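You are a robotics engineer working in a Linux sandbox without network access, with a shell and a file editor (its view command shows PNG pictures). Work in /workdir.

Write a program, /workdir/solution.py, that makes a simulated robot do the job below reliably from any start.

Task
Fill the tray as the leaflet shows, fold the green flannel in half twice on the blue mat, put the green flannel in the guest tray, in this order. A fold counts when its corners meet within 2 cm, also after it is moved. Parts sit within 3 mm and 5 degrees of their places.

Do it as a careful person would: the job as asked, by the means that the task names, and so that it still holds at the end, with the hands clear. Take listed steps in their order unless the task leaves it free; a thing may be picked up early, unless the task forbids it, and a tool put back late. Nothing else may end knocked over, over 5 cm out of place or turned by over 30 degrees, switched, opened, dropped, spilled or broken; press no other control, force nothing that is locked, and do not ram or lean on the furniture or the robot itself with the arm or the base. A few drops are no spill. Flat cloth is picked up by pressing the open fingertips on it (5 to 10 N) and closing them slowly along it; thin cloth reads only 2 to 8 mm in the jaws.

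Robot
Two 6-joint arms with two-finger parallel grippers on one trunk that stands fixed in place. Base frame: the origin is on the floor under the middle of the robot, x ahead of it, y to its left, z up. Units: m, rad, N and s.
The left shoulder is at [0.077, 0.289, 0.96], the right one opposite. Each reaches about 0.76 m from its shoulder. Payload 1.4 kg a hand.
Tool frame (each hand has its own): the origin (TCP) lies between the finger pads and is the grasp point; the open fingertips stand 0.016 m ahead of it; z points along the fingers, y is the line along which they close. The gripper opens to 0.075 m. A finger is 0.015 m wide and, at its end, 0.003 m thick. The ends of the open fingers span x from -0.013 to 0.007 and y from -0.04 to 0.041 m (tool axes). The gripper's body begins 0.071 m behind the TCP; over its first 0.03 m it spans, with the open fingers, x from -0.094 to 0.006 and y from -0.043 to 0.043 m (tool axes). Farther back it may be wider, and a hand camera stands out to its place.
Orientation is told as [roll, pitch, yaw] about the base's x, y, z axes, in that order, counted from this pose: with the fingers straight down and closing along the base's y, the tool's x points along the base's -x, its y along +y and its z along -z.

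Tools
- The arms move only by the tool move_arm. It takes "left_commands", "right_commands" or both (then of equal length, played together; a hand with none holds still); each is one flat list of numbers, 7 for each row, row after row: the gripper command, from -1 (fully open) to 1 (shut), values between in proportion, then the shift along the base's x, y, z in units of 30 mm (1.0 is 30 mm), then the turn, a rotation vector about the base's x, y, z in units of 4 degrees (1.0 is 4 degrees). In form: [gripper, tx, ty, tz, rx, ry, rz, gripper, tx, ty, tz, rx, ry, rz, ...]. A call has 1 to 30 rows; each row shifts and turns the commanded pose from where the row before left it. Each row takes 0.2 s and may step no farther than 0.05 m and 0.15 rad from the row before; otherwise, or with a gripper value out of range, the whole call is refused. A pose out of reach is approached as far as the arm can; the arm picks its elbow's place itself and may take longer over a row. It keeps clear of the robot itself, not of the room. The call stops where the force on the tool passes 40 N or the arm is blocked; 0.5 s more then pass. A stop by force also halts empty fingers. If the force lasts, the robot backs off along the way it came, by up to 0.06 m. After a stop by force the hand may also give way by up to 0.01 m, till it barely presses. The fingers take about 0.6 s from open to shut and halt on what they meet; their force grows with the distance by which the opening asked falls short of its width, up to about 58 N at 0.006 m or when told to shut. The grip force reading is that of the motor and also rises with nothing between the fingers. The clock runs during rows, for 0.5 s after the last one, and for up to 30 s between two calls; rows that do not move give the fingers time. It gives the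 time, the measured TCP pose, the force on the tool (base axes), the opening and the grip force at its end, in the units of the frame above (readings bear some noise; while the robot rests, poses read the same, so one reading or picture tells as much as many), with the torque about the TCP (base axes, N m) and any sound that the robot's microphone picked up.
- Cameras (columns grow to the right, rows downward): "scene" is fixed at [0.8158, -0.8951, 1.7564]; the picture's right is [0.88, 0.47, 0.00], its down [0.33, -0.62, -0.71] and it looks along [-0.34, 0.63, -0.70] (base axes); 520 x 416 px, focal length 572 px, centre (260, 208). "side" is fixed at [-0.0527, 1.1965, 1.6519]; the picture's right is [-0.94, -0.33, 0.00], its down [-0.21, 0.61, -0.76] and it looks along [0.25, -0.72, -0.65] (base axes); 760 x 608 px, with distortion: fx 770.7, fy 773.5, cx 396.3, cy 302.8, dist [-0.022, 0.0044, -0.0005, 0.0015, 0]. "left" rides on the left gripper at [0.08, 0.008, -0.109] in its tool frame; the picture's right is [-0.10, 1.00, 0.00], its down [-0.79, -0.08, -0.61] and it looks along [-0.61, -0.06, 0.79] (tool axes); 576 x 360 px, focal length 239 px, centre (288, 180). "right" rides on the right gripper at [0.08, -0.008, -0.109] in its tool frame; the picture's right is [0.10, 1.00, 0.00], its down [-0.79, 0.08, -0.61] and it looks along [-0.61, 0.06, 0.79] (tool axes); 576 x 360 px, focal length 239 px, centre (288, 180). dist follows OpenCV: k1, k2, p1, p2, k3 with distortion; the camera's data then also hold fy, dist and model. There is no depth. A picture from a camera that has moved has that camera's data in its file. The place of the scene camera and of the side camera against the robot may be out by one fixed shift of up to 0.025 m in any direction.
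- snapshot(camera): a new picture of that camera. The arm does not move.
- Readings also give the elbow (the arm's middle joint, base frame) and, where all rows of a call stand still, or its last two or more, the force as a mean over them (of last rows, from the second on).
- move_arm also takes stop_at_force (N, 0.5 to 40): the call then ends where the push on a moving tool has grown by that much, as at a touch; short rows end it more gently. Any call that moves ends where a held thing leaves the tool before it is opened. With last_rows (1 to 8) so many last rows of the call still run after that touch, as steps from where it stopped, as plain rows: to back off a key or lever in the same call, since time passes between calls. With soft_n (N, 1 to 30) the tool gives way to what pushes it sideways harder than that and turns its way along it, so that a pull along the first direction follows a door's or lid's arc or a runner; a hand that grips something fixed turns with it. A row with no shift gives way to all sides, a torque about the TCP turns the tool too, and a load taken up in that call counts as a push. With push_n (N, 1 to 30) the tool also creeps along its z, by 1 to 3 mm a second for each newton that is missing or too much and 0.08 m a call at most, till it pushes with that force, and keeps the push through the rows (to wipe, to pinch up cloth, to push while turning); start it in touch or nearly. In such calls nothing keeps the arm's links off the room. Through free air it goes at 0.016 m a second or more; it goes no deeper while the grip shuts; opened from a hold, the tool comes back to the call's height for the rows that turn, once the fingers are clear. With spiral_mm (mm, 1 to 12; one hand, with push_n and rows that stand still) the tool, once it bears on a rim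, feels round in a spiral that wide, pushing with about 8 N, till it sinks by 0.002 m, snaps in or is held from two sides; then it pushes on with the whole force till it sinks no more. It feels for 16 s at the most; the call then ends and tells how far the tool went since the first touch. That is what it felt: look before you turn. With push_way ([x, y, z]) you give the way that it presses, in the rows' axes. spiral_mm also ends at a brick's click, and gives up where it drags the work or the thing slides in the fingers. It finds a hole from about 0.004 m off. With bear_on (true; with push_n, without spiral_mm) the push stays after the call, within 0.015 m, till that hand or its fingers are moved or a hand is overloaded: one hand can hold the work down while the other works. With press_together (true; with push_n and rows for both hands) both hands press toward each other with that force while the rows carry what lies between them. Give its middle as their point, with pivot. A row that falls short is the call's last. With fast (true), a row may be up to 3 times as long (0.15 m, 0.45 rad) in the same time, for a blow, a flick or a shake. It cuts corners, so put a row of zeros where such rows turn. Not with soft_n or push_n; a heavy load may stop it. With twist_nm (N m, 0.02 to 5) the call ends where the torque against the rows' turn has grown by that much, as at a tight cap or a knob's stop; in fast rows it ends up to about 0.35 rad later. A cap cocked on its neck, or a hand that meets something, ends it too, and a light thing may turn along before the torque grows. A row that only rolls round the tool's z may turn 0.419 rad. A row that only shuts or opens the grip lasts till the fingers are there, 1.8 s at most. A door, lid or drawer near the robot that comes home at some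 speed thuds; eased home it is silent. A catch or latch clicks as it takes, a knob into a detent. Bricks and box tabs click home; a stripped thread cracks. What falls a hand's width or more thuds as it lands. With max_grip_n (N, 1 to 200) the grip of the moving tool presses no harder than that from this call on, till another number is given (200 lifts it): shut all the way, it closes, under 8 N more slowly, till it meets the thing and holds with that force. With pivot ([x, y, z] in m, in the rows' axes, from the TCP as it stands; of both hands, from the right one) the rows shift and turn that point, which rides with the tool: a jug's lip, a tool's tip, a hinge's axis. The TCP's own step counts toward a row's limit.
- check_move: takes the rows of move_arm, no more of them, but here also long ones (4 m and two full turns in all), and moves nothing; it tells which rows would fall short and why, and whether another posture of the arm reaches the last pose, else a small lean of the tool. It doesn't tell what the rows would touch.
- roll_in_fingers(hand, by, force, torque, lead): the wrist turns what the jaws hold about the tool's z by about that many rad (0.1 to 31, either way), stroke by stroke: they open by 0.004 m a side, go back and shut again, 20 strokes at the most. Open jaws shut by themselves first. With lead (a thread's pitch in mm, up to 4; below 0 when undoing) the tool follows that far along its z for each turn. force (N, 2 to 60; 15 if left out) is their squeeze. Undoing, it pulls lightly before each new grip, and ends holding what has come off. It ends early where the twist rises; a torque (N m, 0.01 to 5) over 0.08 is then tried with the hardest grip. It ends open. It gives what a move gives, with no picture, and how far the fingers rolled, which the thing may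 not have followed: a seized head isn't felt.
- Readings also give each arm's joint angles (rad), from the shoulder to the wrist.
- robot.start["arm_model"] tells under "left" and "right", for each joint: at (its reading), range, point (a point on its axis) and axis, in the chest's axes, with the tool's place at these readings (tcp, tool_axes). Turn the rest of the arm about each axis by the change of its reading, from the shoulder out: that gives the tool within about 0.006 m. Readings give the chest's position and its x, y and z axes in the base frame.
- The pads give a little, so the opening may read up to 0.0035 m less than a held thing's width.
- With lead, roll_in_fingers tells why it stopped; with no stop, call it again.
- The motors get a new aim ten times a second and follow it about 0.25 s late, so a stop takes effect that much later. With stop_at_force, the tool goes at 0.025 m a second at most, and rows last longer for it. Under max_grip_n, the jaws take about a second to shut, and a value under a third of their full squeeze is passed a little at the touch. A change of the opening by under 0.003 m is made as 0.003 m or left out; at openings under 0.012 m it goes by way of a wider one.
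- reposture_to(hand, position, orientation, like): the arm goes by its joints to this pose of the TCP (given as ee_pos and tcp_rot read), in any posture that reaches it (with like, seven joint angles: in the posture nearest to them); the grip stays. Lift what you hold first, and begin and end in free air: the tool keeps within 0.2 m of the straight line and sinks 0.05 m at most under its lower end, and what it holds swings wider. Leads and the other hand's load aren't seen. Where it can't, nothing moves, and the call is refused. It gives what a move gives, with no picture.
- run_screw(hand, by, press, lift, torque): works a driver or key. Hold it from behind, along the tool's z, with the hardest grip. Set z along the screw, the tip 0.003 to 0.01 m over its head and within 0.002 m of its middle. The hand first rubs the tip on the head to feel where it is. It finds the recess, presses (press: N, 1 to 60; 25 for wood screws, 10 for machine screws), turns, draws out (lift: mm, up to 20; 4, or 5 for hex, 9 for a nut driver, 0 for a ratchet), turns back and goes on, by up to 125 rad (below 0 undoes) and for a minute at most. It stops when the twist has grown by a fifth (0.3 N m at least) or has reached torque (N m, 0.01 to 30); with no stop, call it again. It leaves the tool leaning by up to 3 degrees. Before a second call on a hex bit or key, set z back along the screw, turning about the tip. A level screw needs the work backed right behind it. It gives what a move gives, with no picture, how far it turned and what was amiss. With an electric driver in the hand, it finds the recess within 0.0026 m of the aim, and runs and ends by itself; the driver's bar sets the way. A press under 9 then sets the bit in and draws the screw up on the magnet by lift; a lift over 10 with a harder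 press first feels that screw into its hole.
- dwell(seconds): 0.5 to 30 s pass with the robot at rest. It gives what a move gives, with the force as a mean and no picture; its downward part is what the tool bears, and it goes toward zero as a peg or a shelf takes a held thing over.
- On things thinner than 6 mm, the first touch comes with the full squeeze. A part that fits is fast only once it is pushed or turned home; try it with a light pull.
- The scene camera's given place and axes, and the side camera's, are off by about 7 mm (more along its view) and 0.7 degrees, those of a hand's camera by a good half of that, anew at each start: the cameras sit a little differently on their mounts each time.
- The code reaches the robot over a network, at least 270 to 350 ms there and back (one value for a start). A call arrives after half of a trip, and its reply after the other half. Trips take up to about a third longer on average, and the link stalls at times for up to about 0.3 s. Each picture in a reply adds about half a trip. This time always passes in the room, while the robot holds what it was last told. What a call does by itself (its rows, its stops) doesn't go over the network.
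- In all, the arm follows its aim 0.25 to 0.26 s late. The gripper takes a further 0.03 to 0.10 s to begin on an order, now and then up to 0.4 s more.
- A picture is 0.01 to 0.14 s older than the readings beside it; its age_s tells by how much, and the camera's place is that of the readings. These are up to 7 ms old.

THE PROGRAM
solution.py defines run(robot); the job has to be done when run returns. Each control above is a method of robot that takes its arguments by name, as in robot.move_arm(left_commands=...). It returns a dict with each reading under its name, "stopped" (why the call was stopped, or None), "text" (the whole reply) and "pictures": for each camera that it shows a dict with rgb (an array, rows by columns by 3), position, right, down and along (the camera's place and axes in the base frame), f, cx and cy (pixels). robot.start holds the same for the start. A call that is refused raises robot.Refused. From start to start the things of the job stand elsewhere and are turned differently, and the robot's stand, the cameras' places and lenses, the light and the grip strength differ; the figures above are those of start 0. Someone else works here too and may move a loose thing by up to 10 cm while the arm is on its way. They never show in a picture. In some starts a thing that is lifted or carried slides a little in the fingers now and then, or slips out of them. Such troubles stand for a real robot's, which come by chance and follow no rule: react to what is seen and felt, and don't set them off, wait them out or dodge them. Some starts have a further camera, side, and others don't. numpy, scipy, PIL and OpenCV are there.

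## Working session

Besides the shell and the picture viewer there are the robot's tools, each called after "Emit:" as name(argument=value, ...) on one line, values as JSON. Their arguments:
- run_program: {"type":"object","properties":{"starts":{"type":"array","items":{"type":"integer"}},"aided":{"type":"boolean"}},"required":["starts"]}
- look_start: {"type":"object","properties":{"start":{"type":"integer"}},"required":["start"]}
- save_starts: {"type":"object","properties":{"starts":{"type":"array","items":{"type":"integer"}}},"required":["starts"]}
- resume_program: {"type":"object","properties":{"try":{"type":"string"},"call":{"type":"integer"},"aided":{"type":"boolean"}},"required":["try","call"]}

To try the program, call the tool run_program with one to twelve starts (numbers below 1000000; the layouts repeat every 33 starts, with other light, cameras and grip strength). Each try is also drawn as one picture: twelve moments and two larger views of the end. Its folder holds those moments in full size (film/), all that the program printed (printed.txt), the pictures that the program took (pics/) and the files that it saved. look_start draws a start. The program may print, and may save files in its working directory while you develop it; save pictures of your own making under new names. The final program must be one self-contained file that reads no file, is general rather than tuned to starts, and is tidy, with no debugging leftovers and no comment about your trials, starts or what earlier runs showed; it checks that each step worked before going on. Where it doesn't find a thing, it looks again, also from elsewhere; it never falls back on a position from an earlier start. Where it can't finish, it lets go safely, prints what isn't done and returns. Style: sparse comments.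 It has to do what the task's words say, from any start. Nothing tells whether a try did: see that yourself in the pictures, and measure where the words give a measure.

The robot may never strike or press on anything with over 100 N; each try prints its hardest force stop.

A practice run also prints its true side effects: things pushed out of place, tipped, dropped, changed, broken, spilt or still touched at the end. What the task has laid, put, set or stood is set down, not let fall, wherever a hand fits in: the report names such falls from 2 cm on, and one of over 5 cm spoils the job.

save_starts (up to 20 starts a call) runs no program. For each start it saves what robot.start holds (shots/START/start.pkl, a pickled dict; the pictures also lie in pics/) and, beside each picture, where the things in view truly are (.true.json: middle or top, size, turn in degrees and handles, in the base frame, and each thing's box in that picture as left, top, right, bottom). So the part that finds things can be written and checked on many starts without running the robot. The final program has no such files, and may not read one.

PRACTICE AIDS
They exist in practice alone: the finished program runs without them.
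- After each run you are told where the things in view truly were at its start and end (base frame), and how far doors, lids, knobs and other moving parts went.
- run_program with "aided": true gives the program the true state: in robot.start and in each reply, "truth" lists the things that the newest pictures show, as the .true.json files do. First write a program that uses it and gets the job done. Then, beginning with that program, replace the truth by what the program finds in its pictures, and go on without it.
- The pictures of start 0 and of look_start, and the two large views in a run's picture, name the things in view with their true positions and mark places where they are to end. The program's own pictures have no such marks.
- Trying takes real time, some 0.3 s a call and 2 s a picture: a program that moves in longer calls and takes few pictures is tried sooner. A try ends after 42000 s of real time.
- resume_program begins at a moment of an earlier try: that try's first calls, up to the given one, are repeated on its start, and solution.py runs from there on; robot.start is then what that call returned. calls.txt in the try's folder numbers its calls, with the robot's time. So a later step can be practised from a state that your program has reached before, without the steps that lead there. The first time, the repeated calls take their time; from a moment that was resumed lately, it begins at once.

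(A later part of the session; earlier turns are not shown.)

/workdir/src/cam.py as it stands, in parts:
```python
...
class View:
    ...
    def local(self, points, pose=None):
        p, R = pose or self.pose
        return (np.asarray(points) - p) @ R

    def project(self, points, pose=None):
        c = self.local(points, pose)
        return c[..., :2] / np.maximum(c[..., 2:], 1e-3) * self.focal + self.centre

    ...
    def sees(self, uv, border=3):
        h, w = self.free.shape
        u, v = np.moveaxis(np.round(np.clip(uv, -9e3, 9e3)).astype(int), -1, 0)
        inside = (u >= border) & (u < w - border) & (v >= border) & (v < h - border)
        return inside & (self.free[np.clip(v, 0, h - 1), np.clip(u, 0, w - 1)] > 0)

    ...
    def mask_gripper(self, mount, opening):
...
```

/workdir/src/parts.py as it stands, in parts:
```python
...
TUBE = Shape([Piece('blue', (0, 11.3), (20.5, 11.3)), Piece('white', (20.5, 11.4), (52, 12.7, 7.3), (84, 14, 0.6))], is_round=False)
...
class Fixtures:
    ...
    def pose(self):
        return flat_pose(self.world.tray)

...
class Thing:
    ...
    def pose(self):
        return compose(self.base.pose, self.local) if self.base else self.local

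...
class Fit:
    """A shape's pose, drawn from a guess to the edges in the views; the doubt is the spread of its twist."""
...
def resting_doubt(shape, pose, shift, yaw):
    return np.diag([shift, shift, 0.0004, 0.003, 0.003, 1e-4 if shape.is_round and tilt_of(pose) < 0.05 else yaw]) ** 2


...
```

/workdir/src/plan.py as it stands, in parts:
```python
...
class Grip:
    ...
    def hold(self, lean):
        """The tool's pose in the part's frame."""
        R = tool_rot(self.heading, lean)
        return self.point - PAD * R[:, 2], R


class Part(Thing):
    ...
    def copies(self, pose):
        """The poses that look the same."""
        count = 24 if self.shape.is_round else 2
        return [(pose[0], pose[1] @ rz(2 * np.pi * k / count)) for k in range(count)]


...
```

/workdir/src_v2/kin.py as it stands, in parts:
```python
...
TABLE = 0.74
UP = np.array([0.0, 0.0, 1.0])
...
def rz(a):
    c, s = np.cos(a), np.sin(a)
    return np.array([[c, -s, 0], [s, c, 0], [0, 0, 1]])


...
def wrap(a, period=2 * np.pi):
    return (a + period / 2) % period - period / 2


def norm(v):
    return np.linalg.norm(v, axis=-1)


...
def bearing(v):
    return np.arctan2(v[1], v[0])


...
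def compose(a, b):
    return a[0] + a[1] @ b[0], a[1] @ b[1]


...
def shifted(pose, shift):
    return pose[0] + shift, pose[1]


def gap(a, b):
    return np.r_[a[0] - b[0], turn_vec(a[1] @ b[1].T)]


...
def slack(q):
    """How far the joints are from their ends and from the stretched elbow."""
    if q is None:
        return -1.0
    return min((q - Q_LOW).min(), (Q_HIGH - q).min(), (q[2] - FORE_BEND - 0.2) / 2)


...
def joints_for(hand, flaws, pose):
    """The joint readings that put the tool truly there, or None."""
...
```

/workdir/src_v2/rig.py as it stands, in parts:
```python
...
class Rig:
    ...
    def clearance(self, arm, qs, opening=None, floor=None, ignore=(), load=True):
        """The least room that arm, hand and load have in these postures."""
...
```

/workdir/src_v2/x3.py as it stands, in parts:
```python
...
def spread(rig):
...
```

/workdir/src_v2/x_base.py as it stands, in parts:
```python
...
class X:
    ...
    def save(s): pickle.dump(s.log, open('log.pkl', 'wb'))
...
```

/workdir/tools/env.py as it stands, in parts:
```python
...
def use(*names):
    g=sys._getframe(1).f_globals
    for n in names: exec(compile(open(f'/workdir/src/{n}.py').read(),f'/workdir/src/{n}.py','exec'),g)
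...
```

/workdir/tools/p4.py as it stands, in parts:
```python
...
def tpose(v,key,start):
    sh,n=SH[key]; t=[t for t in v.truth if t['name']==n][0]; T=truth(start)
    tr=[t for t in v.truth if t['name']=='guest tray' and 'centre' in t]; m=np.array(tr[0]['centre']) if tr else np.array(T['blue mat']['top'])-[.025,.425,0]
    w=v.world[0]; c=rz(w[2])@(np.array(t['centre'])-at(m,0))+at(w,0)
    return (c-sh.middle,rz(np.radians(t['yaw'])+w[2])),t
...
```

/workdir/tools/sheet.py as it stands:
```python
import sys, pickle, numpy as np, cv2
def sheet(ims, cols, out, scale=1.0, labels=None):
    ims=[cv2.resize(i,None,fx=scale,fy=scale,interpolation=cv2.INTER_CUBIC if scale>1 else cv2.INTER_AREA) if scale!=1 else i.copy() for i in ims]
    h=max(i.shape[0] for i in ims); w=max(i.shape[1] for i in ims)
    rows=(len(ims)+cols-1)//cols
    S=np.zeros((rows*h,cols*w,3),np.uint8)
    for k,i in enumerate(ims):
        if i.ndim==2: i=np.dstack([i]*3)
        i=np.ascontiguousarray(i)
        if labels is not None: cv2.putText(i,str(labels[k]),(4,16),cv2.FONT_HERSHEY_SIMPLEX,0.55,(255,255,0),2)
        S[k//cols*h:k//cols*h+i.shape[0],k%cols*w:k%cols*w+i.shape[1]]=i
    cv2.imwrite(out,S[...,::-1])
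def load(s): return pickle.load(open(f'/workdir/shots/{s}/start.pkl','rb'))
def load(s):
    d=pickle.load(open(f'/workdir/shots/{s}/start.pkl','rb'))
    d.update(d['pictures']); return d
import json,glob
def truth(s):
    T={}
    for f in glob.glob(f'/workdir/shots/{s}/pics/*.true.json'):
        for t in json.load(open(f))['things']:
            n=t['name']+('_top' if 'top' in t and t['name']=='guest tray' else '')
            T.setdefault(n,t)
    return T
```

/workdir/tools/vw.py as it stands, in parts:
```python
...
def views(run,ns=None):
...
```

```bash
cd /workdir && cat src/outline.py src/dev.py src/z0.py src/z5.py src/q0.py src/q1.py
```

```text
# ---------------------------------------------------------------- seeing the flannel

SHEET = 0.31


def greenness(view):
    gr, gb = view.hues[..., 0], view.hues[..., 1]
    return np.minimum(np.minimum(gr, gb - 0.04), gr + 0.8 * gb - 0.17)


def greyness(view):
    grey = (norm(view.hues - np.float32([-0.04, 0.06])) < 0.11) | ((view.light < 0.2 * np.median(view.light)) & (greenness(view) < 0))
    return cv2.dilate(cv2.morphologyEx(grey.astype(np.uint8), cv2.MORPH_OPEN, np.ones((5, 5))), np.ones((3, 3)))


def cloth_map(views, points):
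    """For points in the room: whether the views all show flannel there, and whether none of them sees the place."""
    score = np.full(points.shape[:-1], np.inf, np.float32)
    for view in views:
        uv = view.project(points)
        seen = view.sees(uv) & (view.local(points)[..., 2] > 0.03) & (sample(greyness(view), uv) == 0)
        score = np.where(seen, np.minimum(score, sample(greenness(view), uv)), score)
    hidden = np.isinf(score)
    return cv2.morphologyEx(((score > 0) & ~hidden).astype(np.uint8), cv2.MORPH_OPEN, np.ones((3, 3))), hidden


def main_patch(mask, cell=None):
    """The biggest patch of a mask, or the fair-sized one that comes nearest to a cell."""
    count, labels, stats, _ = cv2.connectedComponentsWithStats(mask)
    areas = np.r_[0, stats[1:, cv2.CC_STAT_AREA]]
    cells = np.argwhere(areas[labels] > 150)
    if cell is None or not len(cells):
        return (labels == max(areas.argmax(), 1)).astype(np.uint8)
    return (labels == labels[tuple(cells[norm(cells - cell).argmin()])]).astype(np.uint8)


def fit_line(points):
    centre = points.mean(0)
    _, spread, axes = np.linalg.svd(points - centre, full_matrices=False)
    return centre, axes[0] * np.sign(axes[0] @ (points[-1] - points[0])), spread[1] / np.sqrt(len(points))


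def cross2(a, b):
    return a[..., 0] * b[..., 1] - a[..., 1] * b[..., 0]


def left_of(way):
    return np.array([-way[1], way[0]])


def towards(angle):
    return np.array([np.cos(angle), np.sin(angle)])


class Corner:
    """A bend of the outline, with lines fitted to its two legs."""

    def __init__(self, outline, k):
        count = len(outline.points)
        legs = [fit_line(outline.points[(k + way * np.arange(5, 24)) % count]) for way in (1, -1)]
        (a, self.first, bent_a), (b, self.second, bent_b) = legs
        self.angle = np.arctan2(cross2(self.first, self.second), self.first @ self.second) % (2 * np.pi)
        self.inward = unit(self.first + self.second)
        self.index = k
        meeting = a + self.first * cross2(b - a, self.second) / max(cross2(self.first, self.second), 0.1)
        self.blunt = norm(outline.points - meeting).min()
        self.bent = max(bent_a, bent_b)
        self.seen = not outline.hidden[(k + np.arange(-15, 16)) % count].any()
        self.square = self.seen and abs(self.angle - np.pi / 2) < 0.3 and self.blunt < 0.0095 and self.bent < 0.002
        self.tip = meeting + 0.004 * self.inward if self.square else outline.points[k]


class Outline:
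    """The flannel's outline from above, counterclockwise."""

    STEP = 0.002

    def __init__(self, world, views, height=0.005, near=None):
        self.origin = world.mat[:2] - MAT_HALF - [0.1, 0.28]
        xs, ys = (o + self.STEP * np.arange(n) for o, n in zip(self.origin, (320, 470)))
        cloth, self.unseen = cloth_map(views, np.stack(np.broadcast_arrays(xs[:, None], ys[None], TABLE + height), -1))
        patch = main_patch(cloth, None if near is None else (near - self.origin) / self.STEP)
        self.mask = ndimage.binary_fill_holes(patch).astype(np.uint8)
        self.area = self.mask.sum() * self.STEP ** 2
        self.found = self.area > 0.002
        if not self.found:
            return
        cells = max(cv2.findContours(self.mask, cv2.RETR_EXTERNAL, cv2.CHAIN_APPROX_NONE)[0], key=len)[:, 0, ::-1]
        if cross2(cells, np.roll(cells, -1, 0)).sum() < 0:
            cells = cells[::-1]
        ring = ndimage.gaussian_filter1d(self.origin + self.STEP * cells, 1.0, axis=0, mode='wrap')
        lengths = np.r_[0, np.cumsum(norm(np.roll(ring, -1, 0) - ring))]
        marks = np.arange(0, lengths[-1], self.STEP)
        points = np.column_stack([np.interp(marks, lengths[:-1], ring[:, k], period=lengths[-1]) for k in (0, 1)])
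        self.normals = unit(np.roll(points, 4, 0) - np.roll(points, -4, 0))[:, ::-1] * [-1, 1]
        self.points = points + 0.5 * self.STEP * self.normals
        self.hidden = self.lookup(ndimage.binary_dilation(self.unseen, iterations=2), self.points)
        self.inside = self.origin + self.STEP * np.argwhere(self.mask)
        self.centre = self.inside.mean(0)

    def lookup(self, grid, points):
        i, j = np.clip(np.round((points - self.origin) / self.STEP).astype(int), 0, np.array(grid.shape) - 1).T
        return grid[i, j]

    def corners(self):
        back, on = self.points - np.roll(self.points, 9, 0), np.roll(self.points, -9, 0) - self.points
        bend = np.arctan2(cross2(back, on), (back * on).sum(1))
        return [Corner(self, k) for k in np.flatnonzero((bend > 0.7) & (bend == ndimage.maximum_filter1d(bend, 21, mode='wrap')))]

    def tail(self, way):
        """The corner, else the point, that lies farthest that way; the direction from it into the cloth; whether it is a corner."""
        reach = self.points @ way
        corners = [c for c in self.corners() if c.square and c.inward @ way < -0.5 and c.tip @ way > reach.max() - 0.05]
        if corners:
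            corner = max(corners, key=lambda c: c.tip @ way)
            return corner.tip, corner.inward, True
        end = self.points[reach > reach.max() - 0.003]
        end = end[norm(end - self.points[reach.argmax()]) < 0.02].mean(0)
        return end, unit(self.inside[norm(self.inside - end) < 0.045].mean(0) - end), False

    def corner_near(self, spot, inward, within):
        """The square corner that opens that way, near a spot; or None."""
        corners = self.corners() if self.found else []
        fitting = [c for c in corners if c.square and c.inward @ unit(inward) > 0.85 and norm(c.tip - spot) < within]
        return min(fitting, key=lambda c: norm(c.tip - spot), default=None)

    def near_edge(self):
        """The right and left end of a whole edge that lies flat toward the robot, or None."""
        for right, left in itertools.permutations([c for c in self.corners() if c.square], 2):
            along = unit(left.tip - right.tip)
            ahead = -left_of(along)
            straight = ((self.points - right.tip) @ ahead).min() > -0.018
            square = min(right.inward @ unit(ahead + along), left.inward @ unit(ahead - along)) > 0.95
            if abs(norm(left.tip - right.tip) - SHEET) < 0.018 and along[1] > 0.8 and straight and square and self.area > 0.55 * SHEET ** 2:
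                return right.tip, left.tip
        return None

    def quad(self):
        """Where lines along its four sides meet: near right, far right, far left, near left."""
        yaw = wrap(np.radians(cv2.minAreaRect(self.points.astype(np.float32))[2]), np.pi / 2)
        lines = []
        for k in range(4):
            out = towards(yaw + (k - 1) * np.pi / 2)
            depth, along = self.points @ out, self.points @ left_of(out)
            middle = np.abs(along - (along.max() + along.min()) / 2) < np.ptp(along) / 2 - 0.02
            lines.append(fit_line(self.points[middle & (depth > self.centre @ out)])[:2])
        return np.array([a + u * cross2(b - a, v) / cross2(u, v) for (a, u), (b, v) in zip(lines[-1:] + lines, lines)])


# ---- development hooks
import pickle, time, traceback, atexit
np.set_printoptions(precision=4, suppress=True, linewidth=170)
LOG = []
def say(*a):
    with open('say.txt', 'a') as f: print(f'[{DEV["n"]} {DEV["t"]:.0f}s]', *a, file=f)
DEV = dict(n=0, t=0.0, truth=None, views=0)
_call, _picture, _place = Rig.call, Rig.picture, Rig.place_view
def call_(self, control, **kw):
    r = _call(self, control, **kw); DEV['n'] += 1; DEV['t'] = r['t']; DEV['text'] = r['text']
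    if r['stopped'] or 'out of reach' in r['text']:
        say('STOP', r['stopped'], [l for l in r['text'].split('\n') if 'reach' in l or 'sound' in l or 'heard' in l], {h: tip_of(a.pose).round(3) for h, a in self.arms.items() if a.grip > .9})
    return r
class Spy:
    def __init__(s, robot): s.r = robot; s.start = robot.start; s.Refused = robot.Refused; DEV['truth'] = robot.start.get('truth')
    def __getattr__(s, n): return getattr(s.r, n)
    def snapshot(s, camera):
        r = s.r.snapshot(camera=camera); DEV['n'] += 1; DEV['truth'] = r.get('truth'); return r
def picture_(self, camera):
    v = _picture(self, camera); v.n = DEV['n']; v.truth = DEV['truth']; v.camera = camera
    if camera not in self.arms: keep(v)
    return v
def keep(v):
    d = {k: w for k, w in v.__dict__.items() if k not in ('colour', 'light', 'blue', 'rgb', 'free', 'hues', 'maps')}
    d['png'] = cv2.imencode('.png', v.rgb)[1]
    with open('views.pkl', 'ab') as f: pickle.dump(d, f)
def place_(self, v):
    _place(self, v); v.world = (self.world.tray.copy(), self.world.mat.copy()); v.cast = np.median(self.casts[v.camera], 0) if self.casts.get(v.camera) else np.zeros(2); keep(v); return v
Rig.call, Rig.picture, Rig.place_view = call_, picture_, place_
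def true_of(name):
    return next((t for t in DEV['truth'] or [] if t['name'] == name and 'centre' in t), None)
_run = run
def run(robot):
    t = time.process_time()
    try: _run(Spy(robot))
    except Exception:
        say(traceback.format_exc())
    say('cpu', time.process_time() - t)

def rebuild(name): return object.__new__(globals()[name])
class Saver(pickle.Pickler):
    def persistent_id(s, o):
        if isinstance(o, type) and globals().get(o.__name__) is o and o.__module__ == Rig.__module__: return o.__name__
        for n in ('TUBE', 'DISH', 'SOAP', 'POT', 'CANDLE', 'LID'):
            if o is globals().get(n, s): return n
        if isinstance(o, Spy): return 'robot'
def save_rig(rig, extra=None):
    with open(f'rig_{DEV["n"]}.pkl', 'wb') as f: Saver(f).dump((rig, extra, DEV['n']))
def load_rig(robot, path):
    u = type('U', (pickle.Unpickler,), {'persistent_load': lambda s, n: robot if n == 'robot' else globals()[n]})(open(path, 'rb'))
    rig, extra, DEV['n'] = u.load()
    return rig, extra
def mine(rig, p):
    """true point -> my frame"""
    t = DEV['tray']
    return np.asarray(p, float) + at(rig.world.tray[:2] - t[:2], 0)

def flannel(): return true_of('green flannel')
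def tell(tag=''):
    t = flannel()
    say(tag, t and {k: t[k] for k in ('centre', 'own_corners', 'top_z', 'lies_open') if k in t})
def begin(robot):
    rig = Rig(robot)
    for t in robot.start.get('truth') or []:
        if t['name'] == 'blue mat': DEV['tray'] = np.array(t.get('top', t.get('centre'))) - [0.025, 0.425, 0]
    rig.first = get_bearings(rig); rig.first = None
    say('world', rig.world.tray, rig.world.mat, DEV.get('tray'))
    return rig
def corners(rig): return np.array([mine(rig, c) for c in flannel()['own_corners']])
def mm(a):
    if isinstance(a, (list, tuple)): return '[' + ' '.join(mm(b) for b in a) + ']'
    if isinstance(a, np.ndarray): return '(' + ','.join(mm(b) for b in a) + ')'
    return '%.0f' % (a * 1000) if isinstance(a, float) else str(a)
def note(tag, f, *a):
    rig = f.rig
    if 'taken' in tag or tag in ('down', 'down2', 'over bay'): rig.picture('scene')
    out = [tag] + [mm(b) for b in a]
    if flannel():
        c = corners(rig); out += ['| T', mm(c - [0, 0, TABLE]), 'open', flannel().get('lies_open')]
        DEV.setdefault('log', []).append((tag, a, c, {h: (arm.pose, arm.opening) for h, arm in rig.arms.items()}))
        pickle.dump(DEV['log'], open('notes.pkl', 'wb'))
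        for arm in rig.arms.values():
            if arm.grip > .9:
                d = c - tip_of(arm.pose); k = norm(d).argmin(); out += ['|', arm.hand[0], k, mm(d[k]), 'w%.1f' % (arm.opening * 1000)]
    say(*out)
def spread_of(rig):
    c = corners(rig)[:, :2]
    return mm(np.array([norm(c[i] - c[j]) for i, j in ((0, 1), (1, 2), (2, 3), (3, 0), (0, 2), (1, 3))]))
def resume(robot, path):
    rig, DEV['tray'] = load_rig(robot, '/workdir/runs/' + path)
    return rig

TUNE = dict(x=0.033, yr=-0.003, yl=-0.012, y2=0.042, in2=0.02, w2=0.06, sh2=0.0, sh3=0.0, flip=1)
def offsets(rig, ids):
    c = corners(rig)[ids]
    return mm(c[1:, :2] - c[0, :2]), 'z', mm(c[:, 2] - TABLE), 'max', mm(norm(c[:, None, :2] - c[:, :2]).max())
def closeups(f, spot, tag):
    for arm, leans in ((f.left, (0.0, 1.2)), (f.right, (0.3, 1.2))):
        with contextlib.suppress(Trouble):
            v = f.rig.inspect(arm, at(spot, TABLE + 0.01), 0.18, leans); say('closeup', tag, v.n)
        if arm is f.left: f.rig.park(arm)
    f.rig.park(f.right)
def run(robot):
    rig = begin(robot); f = Flannel(rig)
    rng = np.random.default_rng(int(rig.world.tray[0] * 1e6))
    say('station', f.station, f.mat_corner)
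    top, tries = False, 0
    while DEV['t'] < 1150:
        try:
            o = f.survey(); ends = o.near_edge(); note('SURVEY', f, ends, o.area / SHEET ** 2)
            if ends is None or tries > 1:
                was, tries = top, 0
                top = not top and o.area < 0.55 * SHEET ** 2
                f.spread(o, was and o.area < 0.55 * SHEET ** 2); continue
            tries += 1
            TUNE.update(sh2=rng.choice([0, 0.026]), sh3=rng.choice([0, 0.03]), flip=rng.choice([1, 1, -1]))
            say('TUNE', {k: float(TUNE[k]) for k in ('sh2', 'sh3', 'flip')})
            save_rig(rig, DEV['tray'])
            below = f.fold_once(ends)
            top, tries = True, 2
            held = [a for a in DEV['log'] if a[0] == 'down'][-1]
            T, T2 = (norm(held[2] - tip_of(held[3][h][0])).argmin() for h in ('right', 'left'))
            ids = [(2 * T - T2) % 4, T, (2 * T2 - T) % 4, T2]
            rig.look(f.right); rig.look(f.left); rig.park(f.right)
            o = f.survey(0.008); q = o.quad(); c = corners(rig)[ids]
            note('FOLD1', f, q); say('F1 T-B', mm(c[1] - c[0]), "T'-B'", mm(c[3] - c[2]), 'B moved', mm(c[[0, 2], :2] - below))
            save_rig(rig, DEV['tray'])
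            f.fold_again(q)
            o = f.survey(0.014, f.station[1] + np.array([-0.05, 0.09])); q = o.quad(); note('FOLD2', f, q); say("F2 T,B',T'", *offsets(rig, ids))
            closeups(f, q[0], 'F2')
            save_rig(rig, DEV['tray'])
            f.stow(q)
            o = f.survey(0.022, rig.world.tray[1] + np.array([-0.1, 0.02])); q = o.quad(); note('STOWED', f, q - (rig.world.tray[:2] + BAY)); say("F3 T,B',T'", *offsets(rig, ids))
            closeups(f, q[0 if TUNE['flip'] > 0 else 3], 'F3')
        except Trouble as e:
            note('TROUBLE', f, str(e), [t.name for t in traceback.extract_tb(e.__traceback__)[1:4]]); f.recover()

TN = dict(zip(['green bottle','orange bottle','pink bottle','toothpaste','dish','soap','pot','candle','lid'],['green mini bottle','orange mini bottle','pink mini bottle','mini toothpaste','teal dish','lilac soap','china pot','red votive candle','bamboo lid']))
def tenth(a): return '(' + ','.join('%.1f' % (x * 1000) for x in a[:3]) + ('|' + ','.join('%.1f' % np.degrees(x) for x in a[3:]) if len(a) > 3 else '') + ')'
def error_of(rig, part, pose):
    t = true_of(TN[part.name])
    if not t: return '?'
    tray = true_of('guest tray'); DEV['tray_now'] = tray or DEV.get('tray_now')
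    m = DEV['tray_now']['centre'] if DEV['tray_now'] else DEV['tray']
    c = rz(rig.world.tray[2]) @ (np.array(t['centre']) - at(m, 0)) + at(rig.world.tray, 0)
    out = 'err' + mm(carry(pose, part.shape.middle) - c)
    if not part.shape.is_round: out += '%.0f' % np.degrees(wrap(bearing(pose[1][:, 0]) - np.radians(t['yaw']) - rig.world.tray[2], np.pi))
    return out + (' tilt%s/%.0f' % (t['tilt'], np.degrees(tilt_of(pose))) if t.get('tilt') or tilt_of(pose) > .02 else '') + (' at' + mm(np.array(t['centre']) - at(m, TABLE + part.shape.height / 2)) if DEV.pop('at', 0) else '')
def show(f, part, a):
    if isinstance(a, Fit): return 'm%.2f c%.2f s%.1f ' % (a.met, a.colour, a.seen) + error_of(f.rig, part, a.pose)
    if isinstance(a, list): return '[' + '; '.join('%.2f ' % b.met + tenth(gap(b.pose, part.pose)) for b in a) + ']'
    if isinstance(a, Move): return '%s grip%d lean%.1f merit%.2f %s' % (a.arm.hand, part.grips.index(a.grip), a.lean, a.merit, 'seat' if a.seats else 'stop')
    if isinstance(a, np.ndarray): return tenth(a)
    return '%.1f' % (a * 1000) if isinstance(a, float) else str(a)
cloth_note = note
def note(tag, f, *a):
    if not isinstance(f, Filler): return cloth_note(tag, f, *a)
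    if tag == 'refit' and a[1].seen == 0: return
    if tag == 'check': DEV['at'] = 1
    if tag == 'next': save_rig(f.rig, (DEV['tray'], f))
    say(tag, a[0].name, *[show(f, a[0], b) for b in a[1:]])

def run(robot):
    rig = begin(robot); f = Filler(rig)
    say('left out', f.fill())
    rig.picture('scene')
```

View /workdir/v/a.png

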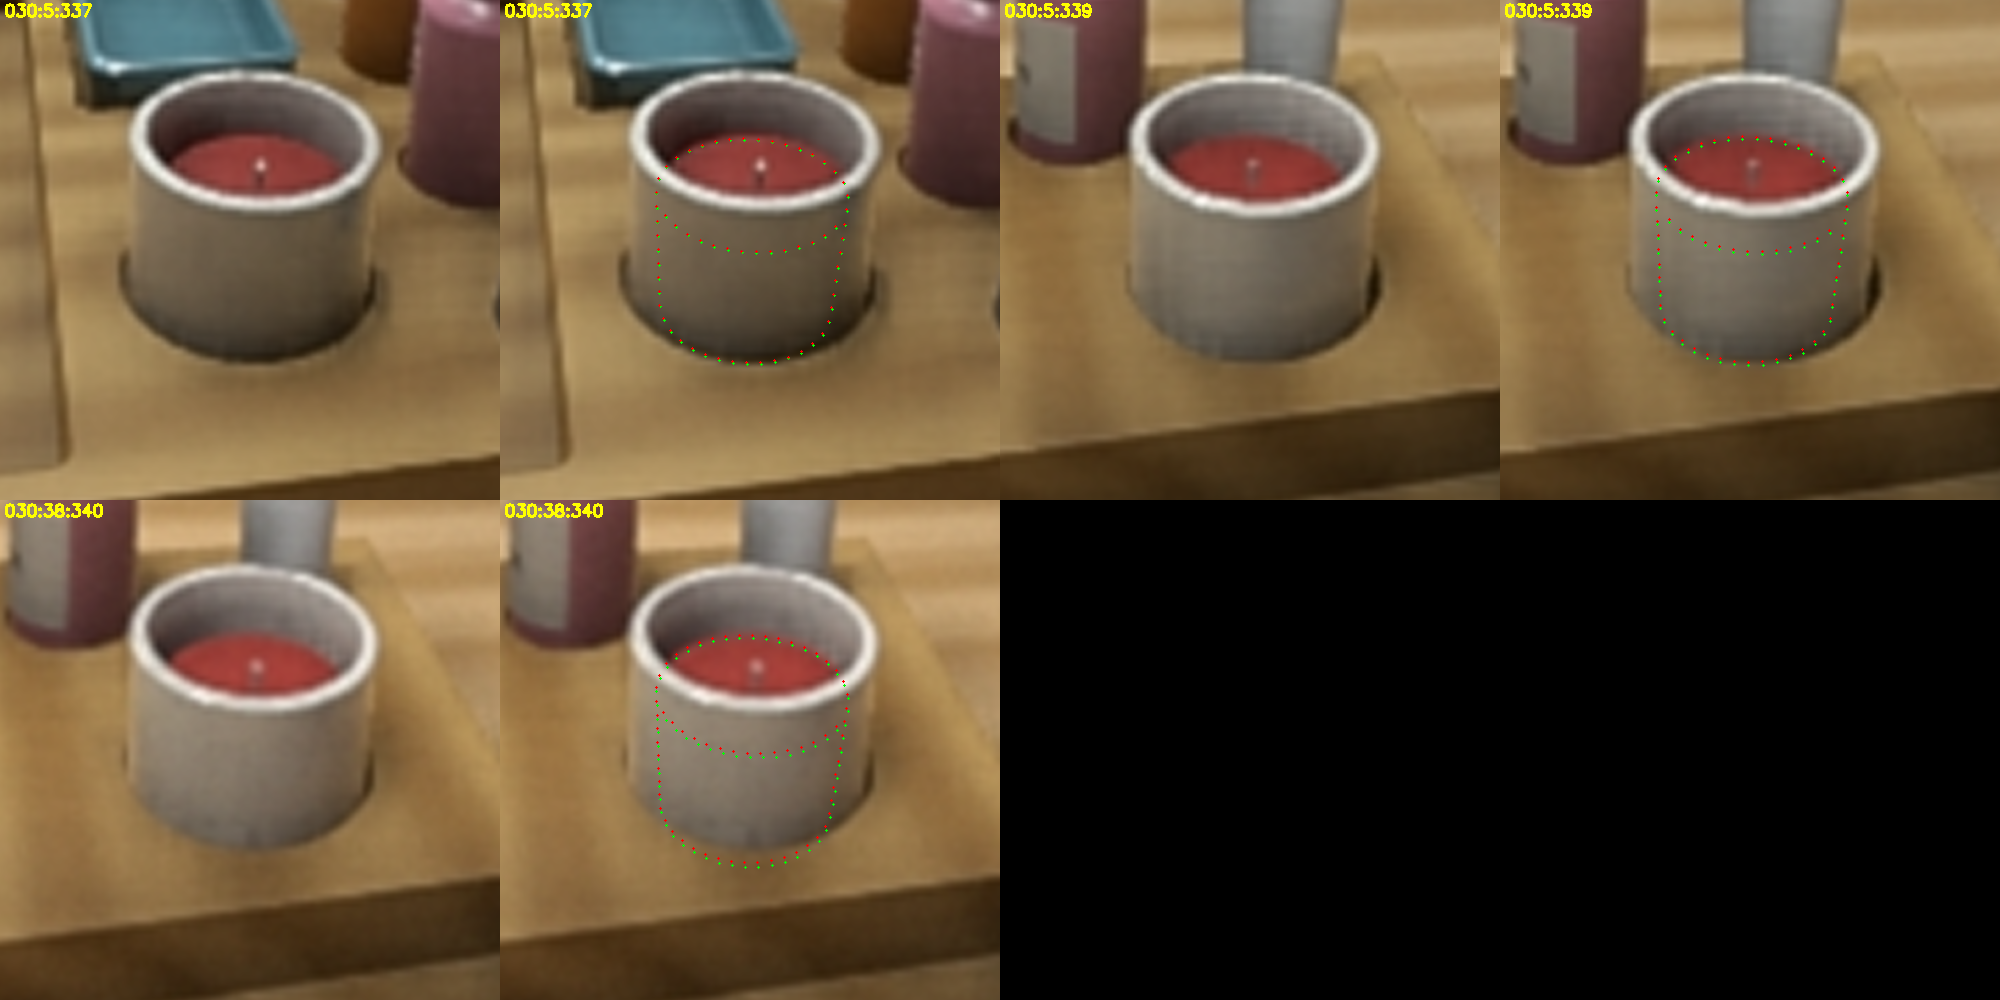

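```bash
cd /workdir && cat tools/env.py tools/pv.py tools/p4.py tools/g1.py tools/fl.sh; python3 - <<'E'
import json,glob
for s in (31,0,29,20,26,2):
    t=json.load(open(glob.glob(f'shots/{s}/pics/*scene.true.json')[0]))
    t=t if isinstance(t,list) else t.get('things',t)
    d={x['name']:x for x in t}
    tr=d['guest tray'].get('centre') or d['guest tray'].get('top')
    for n,x in d.items():
        c=x.get('centre') or x.get('top')
        if 'leaf' in n or c and c[0]-tr[0]>.17 and c[1]-tr[1]<.2: print(s,n,[round(a-b,3) for a,b in zip(c,tr)],x.get('size'),x.get('yaw'))
E
```

```text
import sys; sys.path[:0]=['/workdir/tools']
from sheet import *
def use(*names):
    g=sys._getframe(1).f_globals
    for n in names: exec(compile(open(f'/workdir/src/{n}.py').read(),f'/workdir/src/{n}.py','exec'),g)
np.set_printoptions(precision=4,suppress=True,linewidth=170)
def ortho(v,x0,x1,y0,y1,z,res,img=None):
    xs=np.arange(x1,x0,-res); ys=np.arange(y1,y0,-res)
    P=np.stack(np.broadcast_arrays(xs[:,None],ys[None],z),-1)
    uv=v.project(P).astype(np.float32)
    return cv2.remap(v.rgb if img is None else img,uv,None,cv2.INTER_CUBIC)
from vw import *
NAMES = ['green mini bottle','orange mini bottle','pink mini bottle','mini toothpaste','teal dish','lilac soap','china pot','red votive candle','bamboo lid']
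def closeups(s,run='025'):
    V={v.n:v for v in views(f'{run}_start{s}')}; out={}
    for l in open(f'/workdir/runs/{run}_start{s}/say.txt'):
        for n in NAMES:
            if 'close '+n in l: out.setdefault(n,[]).append(V[int(l.split()[-2])])
    return out,V
def place(s,v,n):
    T=truth(s); t=T[n]; tray=np.array(T['blue mat']['top'])-[.025,.425,0]
    w=v.world[0]; p=rz(w[2])@(np.array(t['centre'])-tray); return at(p[:2]+w[:2],TABLE), np.radians(t['yaw'])+w[2]
def zoom(v,c,half=0.055,size=330):
    u=v.project(c); s=2*half*v.focal[0]/v.local(c)[2]/size
    M=np.array([[s,0,u[0]-s*size/2],[0,s,u[1]-s*size/2]])
    im=cv2.warpAffine(v.rgb,M,(size,size),flags=cv2.WARP_INVERSE_MAP|cv2.INTER_CUBIC)
    return im,(lambda uv:(uv-M[:,2])/s)
if __name__=='__main__':
    ims=[];lab=[]
    D={s:closeups(s)[0] for s in (0,12,15)}
    for k in sys.argv[1].split(','):
        n=NAMES[int(k)]; row=[(s,v) for s in D for v in D[s].get(n,[])]
        row.sort(key=lambda sv:-unit(place(sv[0],sv[1],n)[0]-sv[1].pose[0])[2])
        for s,v in row[:3]+row[-2:]:
            h=truth(s)[n]['size'][2]
            ims.append(zoom(v,place(s,v,n)[0]+h/2*UP,0.055 if int(k)<5 else .04)[0][::-1,::-1]); lab.append(f'{s}:{v.n}')
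    sheet(ims,5,'../v/a.png',1,lab)
from pv import *
use('rig','parts','plan')
SH={'tube':(TUBE,'mini toothpaste'),'dish':(DISH,'teal dish'),'soap':(SOAP,'lilac soap'),'pot':(POT,'china pot'),'lid':(LID,'bamboo lid'),'candle':(CANDLE,'red votive candle')}
def tpose(v,key,start):
    sh,n=SH[key]; t=[t for t in v.truth if t['name']==n][0]; T=truth(start)
    tr=[t for t in v.truth if t['name']=='guest tray' and 'centre' in t]; m=np.array(tr[0]['centre']) if tr else np.array(T['blue mat']['top'])-[.025,.425,0]
    w=v.world[0]; c=rz(w[2])@(np.array(t['centre'])-at(m,0))+at(w,0)
    return (c-sh.middle,rz(np.radians(t['yaw'])+w[2])),t
def draw(v,sh,pose,half=.05,size=500,fit=None):
    im,f=zoom(v,carry(pose,sh.middle),half,size); im=im.copy()
    for P,col in((pose,(0,255,0)),)+(((fit,(255,0,0)),) if fit else ()):
        s=Sight(v,sh,P,[])
        for u in f(v.project(carry(P,s.points))): cv2.circle(im,tuple(np.round(u).astype(int)),1,col,-1)
    return im[::-1,::-1]
if __name__=='__main__':
    ims=[];lab=[]; key=sys.argv[1]
    for a in sys.argv[2:]:
        run,s,n=a.split(':'); v=views(f'{run}_start{s}',[int(n)])[0]
        P,t=tpose(v,key,int(s)); sh=SH[key][0]
        fit=Fit(sh,P,[v],resting_doubt(sh,P,.002,.3),[])
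        print(a,t['yaw'],t['size'],np.degrees(gap(fit.pose,P)[5]).round(1),np.degrees(np.sqrt(fit.spread[5,5])).round(1),fit.met.round(2))
        ims+= [zoom(v,carry(P,sh.middle),.05,500)[0][::-1,::-1],draw(v,sh,P,fit=fit.pose)]; lab+=[a,a]
    sheet(ims,4,'../v/a.png',1,lab)
from env import *
use("kin","cam","world","rig","parts","plan")
import time
TN=dict(zip(['green bottle','orange bottle','pink bottle','toothpaste','dish','soap','pot','candle','lid'],['green mini bottle','orange mini bottle','pink mini bottle','mini toothpaste','teal dish','lilac soap','china pot','red votive candle','bamboo lid']))
def fake_rig(s):
    d=load(s); T=truth(s)
    class Robot:
        start=d
        class Refused(Exception): pass
    rig=Rig(Robot())
    rig.world=World(np.r_[np.array(T['blue mat']['top'][:2])-[.025,.425],0],np.r_[T['blue mat']['top'][:2],0])
    for h,a in rig.arms.items(): a.aim=a.read=PARKED[h]; a.q=ik(h,PARKED[h]); a.unsure=False
    return rig,T
if __name__=='__main__':
  for s in map(int,sys.argv[1:]):
    rig,T=fake_rig(s); tray=Fixtures(rig.world); parts=kit(tray); t=time.time(); out=[]
    if any(TN[p.name] not in T for p in parts): print(s,'missing',[p.name for p in parts if TN[p.name] not in T]); continue
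    for p in parts: p.put((at(T[TN[p.name]]['centre'],TABLE),rz(np.radians(T[TN[p.name]]['yaw']))))
    rig.things=parts
    for p in parts:
        o=p.name[:3]+':'
        for k in range(3):
            m=Planner(rig,p).first_move(k==0)
            if m is None: o+='NONE!!!(%.2f,%.2f)'%tuple(p.pose[0][:2]); p.put(p.seat); break
            o+='%s%d/%.1f=%d'%(m.arm.hand[0],p.grips.index(m.grip),m.lean,m.merit*100)+('!' if m.merit<.25 else '')+('' if m.seats else '>'); p.put(m.goal)
            if m.seats: break
        out.append(o)
    print(s,rig.world.tray[:2].round(2),'%.0fs'%(time.time()-t),' '.join(out),flush=True)
#!/bin/bash
# fl.sh RUN_startN [regex]: the main lines of a fill log
grep -h "plan\|check\|trouble\|STOP\|searched\|left out\|Error\|Trouble\|cpu\|line [0-9]" /workdir/runs/$1/say.txt | grep "${2:-.}" | sed -E -e 's/^\[([0-9]+) [^]]*\]/\1/' -e 's/ \[([0-9.]+) \([^)]*\); ([0-9.]+) \([^)]*\)\]$/ [\1 \2]/' | cut -c1-160
31 pink mini bottle [0.209, -0.201, 0.027] [0.03, 0.03, 0.082] 84.0
31 mini toothpaste [0.221, -0.03, 0.028] [0.028, 0.024, 0.084] 18.0
0 green mini bottle [0.21, -0.061, 0.027] [0.03, 0.03, 0.082] 22.0
0 mini toothpaste [0.213, -0.148, 0.028] [0.028, 0.024, 0.084] 118.0
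29 orange mini bottle [0.205, -0.065, 0.027] [0.03, 0.03, 0.082] 57.0
29 mini toothpaste [0.193, -0.247, 0.028] [0.028, 0.024, 0.084] 140.0
20 green mini bottle [0.191, -0.282, 0.027] [0.03, 0.03, 0.082] -146.0
20 pink mini bottle [0.205, -0.104, 0.027] [0.03, 0.03, 0.082] -34.0
26 pink mini bottle [0.213, -0.117, 0.027] [0.03, 0.03, 0.082] -132.0
2 pink mini bottle [0.181, -0.31, 0.027] [0.03, 0.03, 0.082] -149.0
2 red votive candle [0.205, -0.081, 0.0] [0.038, 0.038, 0.027] -76.0
```

```bash
cd /workdir/tools && python3 - <<'E'
from env import *
import pickle
for s in (31,0,29,20,26,2,5):
    T=truth(s); tr=np.array(T['blue mat']['top'])-[.025,.425,0]
    print(s,tr[:2].round(3),[(n,{k:(np.round(np.array(v)-tr,3) if k in('centre','top') else v) for k,v in x.items() if k in('centre','top','size','yaw','tilt')}) for n,x in T.items() if 'leaf' in n])
E
cat vw.py | head -40; python3 vw.py 030_start31 1 60 >/dev/null; grep -n "toothpaste" ../runs/030_start31/say.txt | cut -c1-140 | head
```

```text
31 [0.455 0.1  ] []
0 [0.455 0.   ] []
29 [0.455 0.   ] []
20 [0.355 0.05 ] []
26 [ 0.405 -0.05 ] []
2 [ 0.405 -0.05 ] []
5 [0.505 0.05 ] []
from env import *
use('kin','cam','world')
def views(run,ns=None):
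    out=[]
    with open((glob.glob(f'/workdir/runs/{run}/views.pkl') or glob.glob(f'/workdir/runs/{run}*/views.pkl'))[0],'rb') as f:
        while True:
            try: d=pickle.load(f)
            except EOFError: break
            if ns is not None and d['n'] not in ns: continue
            v=object.__new__(View); v.__dict__.update(d); v.maps={}; v.rgb=cv2.imdecode(d['png'],1)
            v.colour = v.rgb.astype(np.float32) + 4
            v.light = v.colour[..., 0] + v.colour[..., 1]
            v.blue = (v.colour[..., 2] - v.colour[..., 0]) / (1.5 * np.percentile(v.colour[::4, ::4], 75))
            v.free = np.ones(v.rgb.shape[:2], np.uint8)
            logs=np.log(cv2.GaussianBlur(v.colour,(0,0),0.8)); v.hues=(logs[...,1:2]-logs[...,::2]-getattr(v,'cast',0)).astype(np.float32)
            if hasattr(v,'mount'): v.mask_gripper(v.mount,v.opening)
            out.append(v)
    return out
def tile(v,w=400,h=260):
    im=v.rgb
    if v.camera in('scene','side'):
        t=[t for t in v.truth or [] if t['name']=='green flannel']
        c=v.project(np.array(t[0]['centre']) if t else np.array([.38,.33,.8]))
        s=0.5*v.focal[0]/norm(v.pose[0]-[.38,.33,.8])/h*1.1
        return cv2.warpAffine(im,np.array([[s,0,c[0]-s*w/2],[0,s,c[1]-s*h/2]]),(w,h),flags=cv2.WARP_INVERSE_MAP|cv2.INTER_CUBIC)
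    return cv2.resize(im,(w,round(w*360/576)),interpolation=cv2.INTER_AREA)
if __name__=='__main__':
    V=views(sys.argv[1],[int(n) for n in sys.argv[2].split(',') if n] if ',' in sys.argv[2] else range(int(sys.argv[2]),int(sys.argv[3])+1))
    if ',' in sys.argv[2]: ns=[int(n) for n in sys.argv[2].split(',') if n]; V=[v for v in V if v.n in ns]
    else:
        lo,hi=int(sys.argv[2]),int(sys.argv[3])
        cams=sys.argv[4].split(',') if len(sys.argv)>4 else None
        V=[v for v in V if lo<=v.n<=hi and (cams is None or v.camera in cams)]
    V=V[:24]
    sheet([tile(v) for v in V],min(4,len(V)),'/workdir/v/a.png',1,[f'{v.n} {v.camera}' for v in V]); print([v.n for v in V])
8:[41 78s] found toothpaste m0.63 c0.98 s2.8 err(2,0,0)4
11:[41 78s] next toothpaste
12:[46 104s] refit toothpaste m0.70 c0.99 s2.0 err(1,-2,0)4
13:[46 104s] plan toothpaste None
19:[48 110s] refit toothpaste m0.77 c0.98 s1.0 err(1,1,0)5
70:[119 226s] refit toothpaste m0.71 c0.97 s0.7 err(3,-2,0)4
133:[206 363s] refit toothpaste m0.75 c0.98 s1.0 err(1,-1,0)5
202:[316 551s] refit toothpaste m0.74 c0.98 s1.0 err(1,0,0)5
224:[352 612s] refit toothpaste m0.79 c0.98 s1.0 err(1,0,0)5
291:[464 805s] left out ['toothpaste']
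```

```bash
cd /workdir/tools && python3 - <<'E'
from vw import *
V=views('030_start31',[41,44,46,48,133,202,224,39,37])
print([v.n for v in V])
sheet([v.rgb[::-1,::-1] for v in V[:6]],3,'/workdir/v/a.png',1,[str(v.n) for v in V[:6]])
E
```

```text
[48, 133, 224]
```

View /workdir/v/a.png

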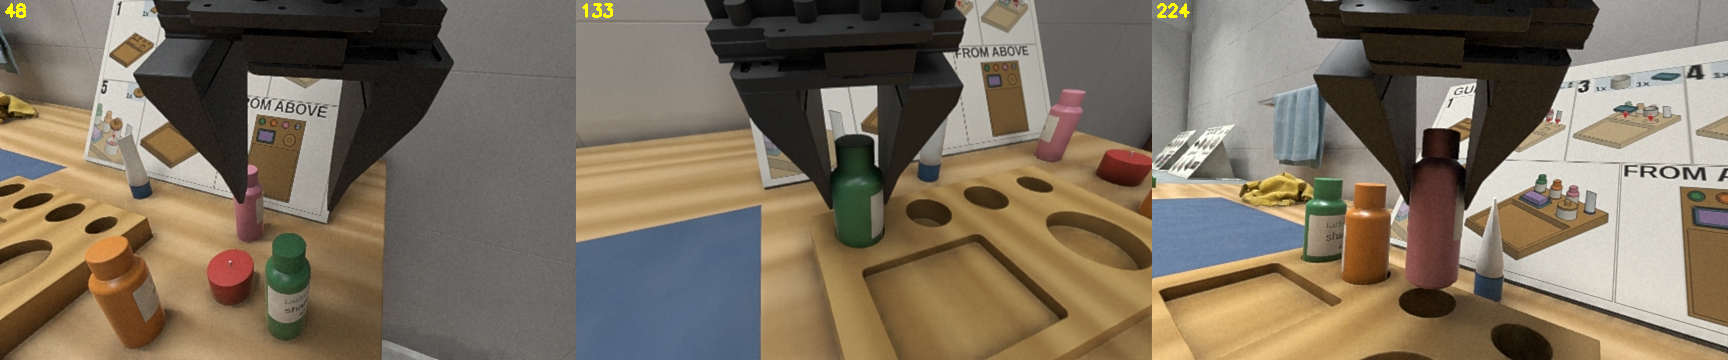

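```bash
cd /workdir/tools && cat > lr.py <<'E'
from env import *
import pickle
use("kin","cam","world","rig","parts","plan","fill")
def note(*a): pass
def load_rig(path):
    G=globals()
    u = type('U', (pickle.Unpickler,), {'persistent_load': lambda s, n: None if n == 'robot' else G[n]})(open('/workdir/runs/'+path, 'rb'))
    rig, extra, n = u.load()
    return rig, extra[1]
E
ls ../runs/030_start31/*.pkl; python3 - <<'E'
from lr import *
rig,f=load_rig('030_start31/rig_41.pkl')
p=f.parts[3]; print(p.pose[0],np.degrees(bearing(p.pose[1][:,0])),rig.world.tray)
for arm in rig.arms.values():
  for gi,g in enumerate(p.grips[:2]):
    for lean in np.arange(-1.4,1.5,.1):
      for c in p.copies(p.pose):
        tool=compose(c,g.hold(lean)); 
        if tool[1][0,2]<0.3: continue
        qs=[arm.joints_for(shifted(tool,z*UP)) for z in (0,.007,.03,.06)]
        if slack(qs[0])>-.1: print(arm.hand,gi,'%.1f'%lean,np.round([slack(q) for q in qs],2),qs[0].round(2),'%.3f %.3f'%(rig.clearance(arm,qs[:1],g.wide,TABLE,(p,p.host),False),rig.clearance(arm,qs[1:],g.wide,TABLE,(p,p.host),False)))
E
grep -n "def slack" -A8 ../src/kin.py; grep -n "LIMITS\|LOW\|HIGH" ../src/kin.py | head -5
```

```text
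../runs/030_start31/rig_160.pkl
../runs/030_start31/rig_204.pkl
../runs/030_start31/rig_239.pkl
../runs/030_start31/rig_274.pkl
../runs/030_start31/rig_314.pkl
../runs/030_start31/rig_350.pkl
../runs/030_start31/rig_41.pkl
../runs/030_start31/rig_429.pkl
../runs/030_start31/rig_46.pkl
../runs/030_start31/views.pkl
[0.6794 0.0678 0.74  ] 22.629010248013042 [0.4568 0.0972 0.0026]
172:def slack(q):
173-    """How far the joints are from their ends and from the stretched elbow."""
174-    if q is None:
175-        return -1.0
176-    return min((q - Q_LOW).min(), (Q_HIGH - q).min(), (q[2] - FORE_BEND - 0.2) / 2)
177-
178-
179-def gravity_torques(tool, points, axes):
180-    R = tool[1]
106:Q_LOW = np.array([-2.583, -1.536, 0.035, -1.536, 0.035, -2.059])
107:Q_HIGH = np.array([3.019, 2.059, 3.054, 1.536, 3.107, 2.059])
176:    return min((q - Q_LOW).min(), (Q_HIGH - q).min(), (q[2] - FORE_BEND - 0.2) / 2)Traceback (most recent call last):
  File "<stdin>", line 11, in <module>
  File "/workdir/src/rig.py", line 239, in clearance
    hand = np.vstack([moved_balls(arm.pose_at(q), shape) for q in qs])
                                  ~~~~~~~~~~~^^^
  File "/workdir/src/rig.py", line 122, in pose_at
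    return flawed(self.hand, self.flaws, fk(self.hand, q), q, np.zeros(6))[0]
                                         ~~^^^^^^^^^^^^^^
  File "/workdir/src/kin.py", line 149, in fk
    return chain(hand, q)[0]
           ~~~~~^^^^^^^^^
  File "/workdir/src/kin.py", line 135, in chain
    R1 = rz(s * q[0])
                ~^^^
TypeError: 'NoneType' object is not subscriptable
```

```bash
cd /workdir/tools && python3 - <<'E'
from lr import *
rig,f=load_rig('030_start31/rig_41.pkl')
p=f.parts[3]
for arm in rig.arms.values():
  for gi,g in enumerate(p.grips[:2]):
    for lean in np.arange(-1.4,1.5,.1):
      for c in p.copies(p.pose):
        tool=compose(c,g.hold(lean)); 
        if tool[1][0,2]<0.3 or tool[1][0,0]>0: continue
        qs=[arm.joints_for(shifted(tool,z*UP)) for z in (0,.007,.03,.06)]
        if min(map(slack,qs))>-.3: print(arm.hand,gi,'%.1f'%lean,np.round([slack(q) for q in qs],2),qs[0].round(2),'%.3f %.3f'%(rig.clearance(arm,qs[:1],g.wide,TABLE,(p,p.host),False),rig.clearance(arm,qs[1:],g.wide,TABLE,(p,p.host),False)))
E
```

```text
left 0 1.1 [0.16 0.16 0.15 0.13] [ 0.21  1.31  0.77  0.21  0.77 -0.65] -0.012 -0.006
left 0 1.2 [0.24 0.24 0.24 0.23] [ 0.19  1.28  0.92 -0.03  0.71 -0.56] -0.015 -0.015
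left 0 1.3 [0.29 0.29 0.3  0.29] [ 0.18  1.28  1.02 -0.27  0.65 -0.45] -0.016 -0.014
left 0 1.4 [0.32 0.32 0.33 0.34] [ 0.16  1.31  1.07 -0.52  0.61 -0.32] -0.031 -0.024
left 1 1.0 [0.12 0.11 0.1  0.05] [0.53 1.32 0.67 0.37 2.34 0.56] -0.004 0.003
left 1 1.1 [0.21 0.21 0.21 0.19] [0.55 1.26 0.86 0.13 2.41 0.5 ] -0.019 -0.012
left 1 1.2 [0.28 0.28 0.28 0.27] [ 0.56  1.24  1.   -0.09  2.47  0.42] -0.034 -0.027
left 1 1.3 [0.32 0.32 0.33 0.33] [ 0.58  1.25  1.08 -0.32  2.52  0.33] -0.048 -0.041
left 1 1.4 [0.35 0.35 0.36 0.37] [ 0.59  1.28  1.14 -0.56  2.57  0.21] -0.041 -0.048
right 1 1.1 [0.06 0.06 0.06 0.04] [0.56 1.44 0.56 0.09 1.72 0.08] -0.019 -0.012
right 1 1.2 [0.15 0.15 0.16 0.16] [ 0.57  1.4   0.74 -0.15  1.73  0.07] -0.034 -0.027
right 1 1.3 [0.22 0.22 0.24 0.24] [ 0.57  1.38  0.88 -0.37  1.74  0.05] -0.040 -0.040
right 1 1.4 [0.26 0.26 0.28 0.29] [ 0.57  1.39  0.95 -0.56  1.75  0.03] -0.041 -0.042
```

```bash
cd /workdir/tools && cat > p6.py <<'E'
# collect tube views
from p4 import *
import os
out=[]
for d in sorted(glob.glob('/workdir/runs/0[23][0589]_start*')):
    run=os.path.basename(d); s=int(run.split('start')[1].split('_')[0])
    if run[:3] not in('025','028','029','030'): continue
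    with open(d+'/views.pkl','rb') as f:
        while True:
            try: r=pickle.load(f)
            except EOFError: break
            if r['camera'] not in('left','right') or not r.get('truth'): continue
            t=[t for t in r['truth'] if t['name']=='mini toothpaste' and 'centre' in t]
            if not t or t[0].get('tilt',0)>3: continue
            v=object.__new__(View); v.__dict__.update(r); v.rgb=np.zeros((360,576,3)); v.free=np.ones((360,576),np.uint8)
            P,t=tpose(v,'tube',s)
            top=P[0]+.084*UP; uv=v.project(top)
            if norm(top-v.pose[0])<.3 and v.local(top)[2]>.05 and 15<uv[0]<560 and 15<uv[1]<345 and P[0][2]<TABLE+.016 and r['opening']>.03:
                out.append((run,s,r,P,t))
print(len(out)); pickle.dump(out,open('/workdir/v/tubes.pkl','wb'))
E
python3 p6.py; cat > p7.py <<'E'
from p4 import *
def revive(d):
    v=object.__new__(View); v.__dict__.update(d); v.maps={}; v.rgb=cv2.imdecode(d['png'],1)
    v.colour = v.rgb.astype(np.float32) + 4
    v.light = v.colour[..., 0] + v.colour[..., 1]
    v.free = np.ones(v.rgb.shape[:2], np.uint8)
    logs=np.log(cv2.GaussianBlur(v.colour,(0,0),0.8)); v.hues=(logs[...,1:2]-logs[...,::2]-getattr(v,'cast',0)).astype(np.float32)
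    v.mask_gripper(v.mount,v.opening); return v
D=pickle.load(open('/workdir/v/tubes.pkl','rb'))
def study(sh,show=True):
    rows=[]; rng=np.random.default_rng(0)
    for i,(run,s,r,P,t) in enumerate(D):
        v=revive(r); top=P[0]+.084*UP
        if not v.sees(v.project(top+np.array([[.012,0,0],[-.012,0,0]])@P[1].T),3).all(): continue
        e=(v.pose[0]-top)@P[1]; el=np.degrees(np.arcsin(e[2]/norm(e))); az=np.degrees(wrap(bearing(e)-np.pi/2,np.pi))
        G=(P[0],P[1]@rz(rng.choice([-.1,.1])))
        fit=Fit(sh,G,[v],resting_doubt(sh,G,.002,.3),[])
        if fit.seen<.5: continue
        rows.append((i,el,az,norm(e),np.degrees(gap(fit.pose,P)[5]),np.degrees(np.sqrt(fit.spread[5,5])),fit.met,P[0][2]>TABLE+.006))
    R=np.array(rows)
    for e0,e1 in((-20,20),(20,35),(35,50),(50,90)):
        o='el %d-%d:'%(e0,e1)
        for a0,a1 in((0,15),(15,30),(30,50),(50,70),(70,90)):
            m=(R[:,1]>=e0)&(R[:,1]<e1)&(abs(R[:,2])>=a0)&(abs(R[:,2])<a1)
            x=R[m,4]*np.sign(R[m,2]); o+=' | n%2d %5.1f±%.1f s%.1f'%(m.sum(),x.mean(),x.std(),np.median(R[m,5])) if m.sum() else ' |'+' '*20
        print(o)
    return R
if __name__=='__main__': np.save('/workdir/v/R.npy',study(TUBE))
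E
python3 p7.py
```

```text
1001
el -20-20: | n45   0.2±4.7 s6.0 | n38  -2.9±2.1 s3.1 | n73  -3.8±2.6 s2.1 | n44  -3.0±1.4 s1.2 | n32  -2.3±2.9 s2.2
el 20-35: | n55  -0.6±3.1 s4.0 | n50  -3.3±3.0 s3.1 | n56  -5.1±2.1 s2.1 | n41  -3.8±1.3 s1.9 | n16  -1.4±3.3 s1.8
el 35-50: | n24  -0.4±2.1 s3.6 | n35  -1.1±1.2 s2.6 | n32  -2.4±1.4 s2.2 | n31  -2.9±1.3 s2.1 | n 9  -1.9±1.9 s2.8
el 50-90: | n 4   0.0±0.5 s2.8 | n 9  -0.7±1.5 s2.2 | n11  -0.8±1.1 s2.1 | n26  -1.4±1.9 s2.7 | n 8  -1.7±1.7 s2.9
```

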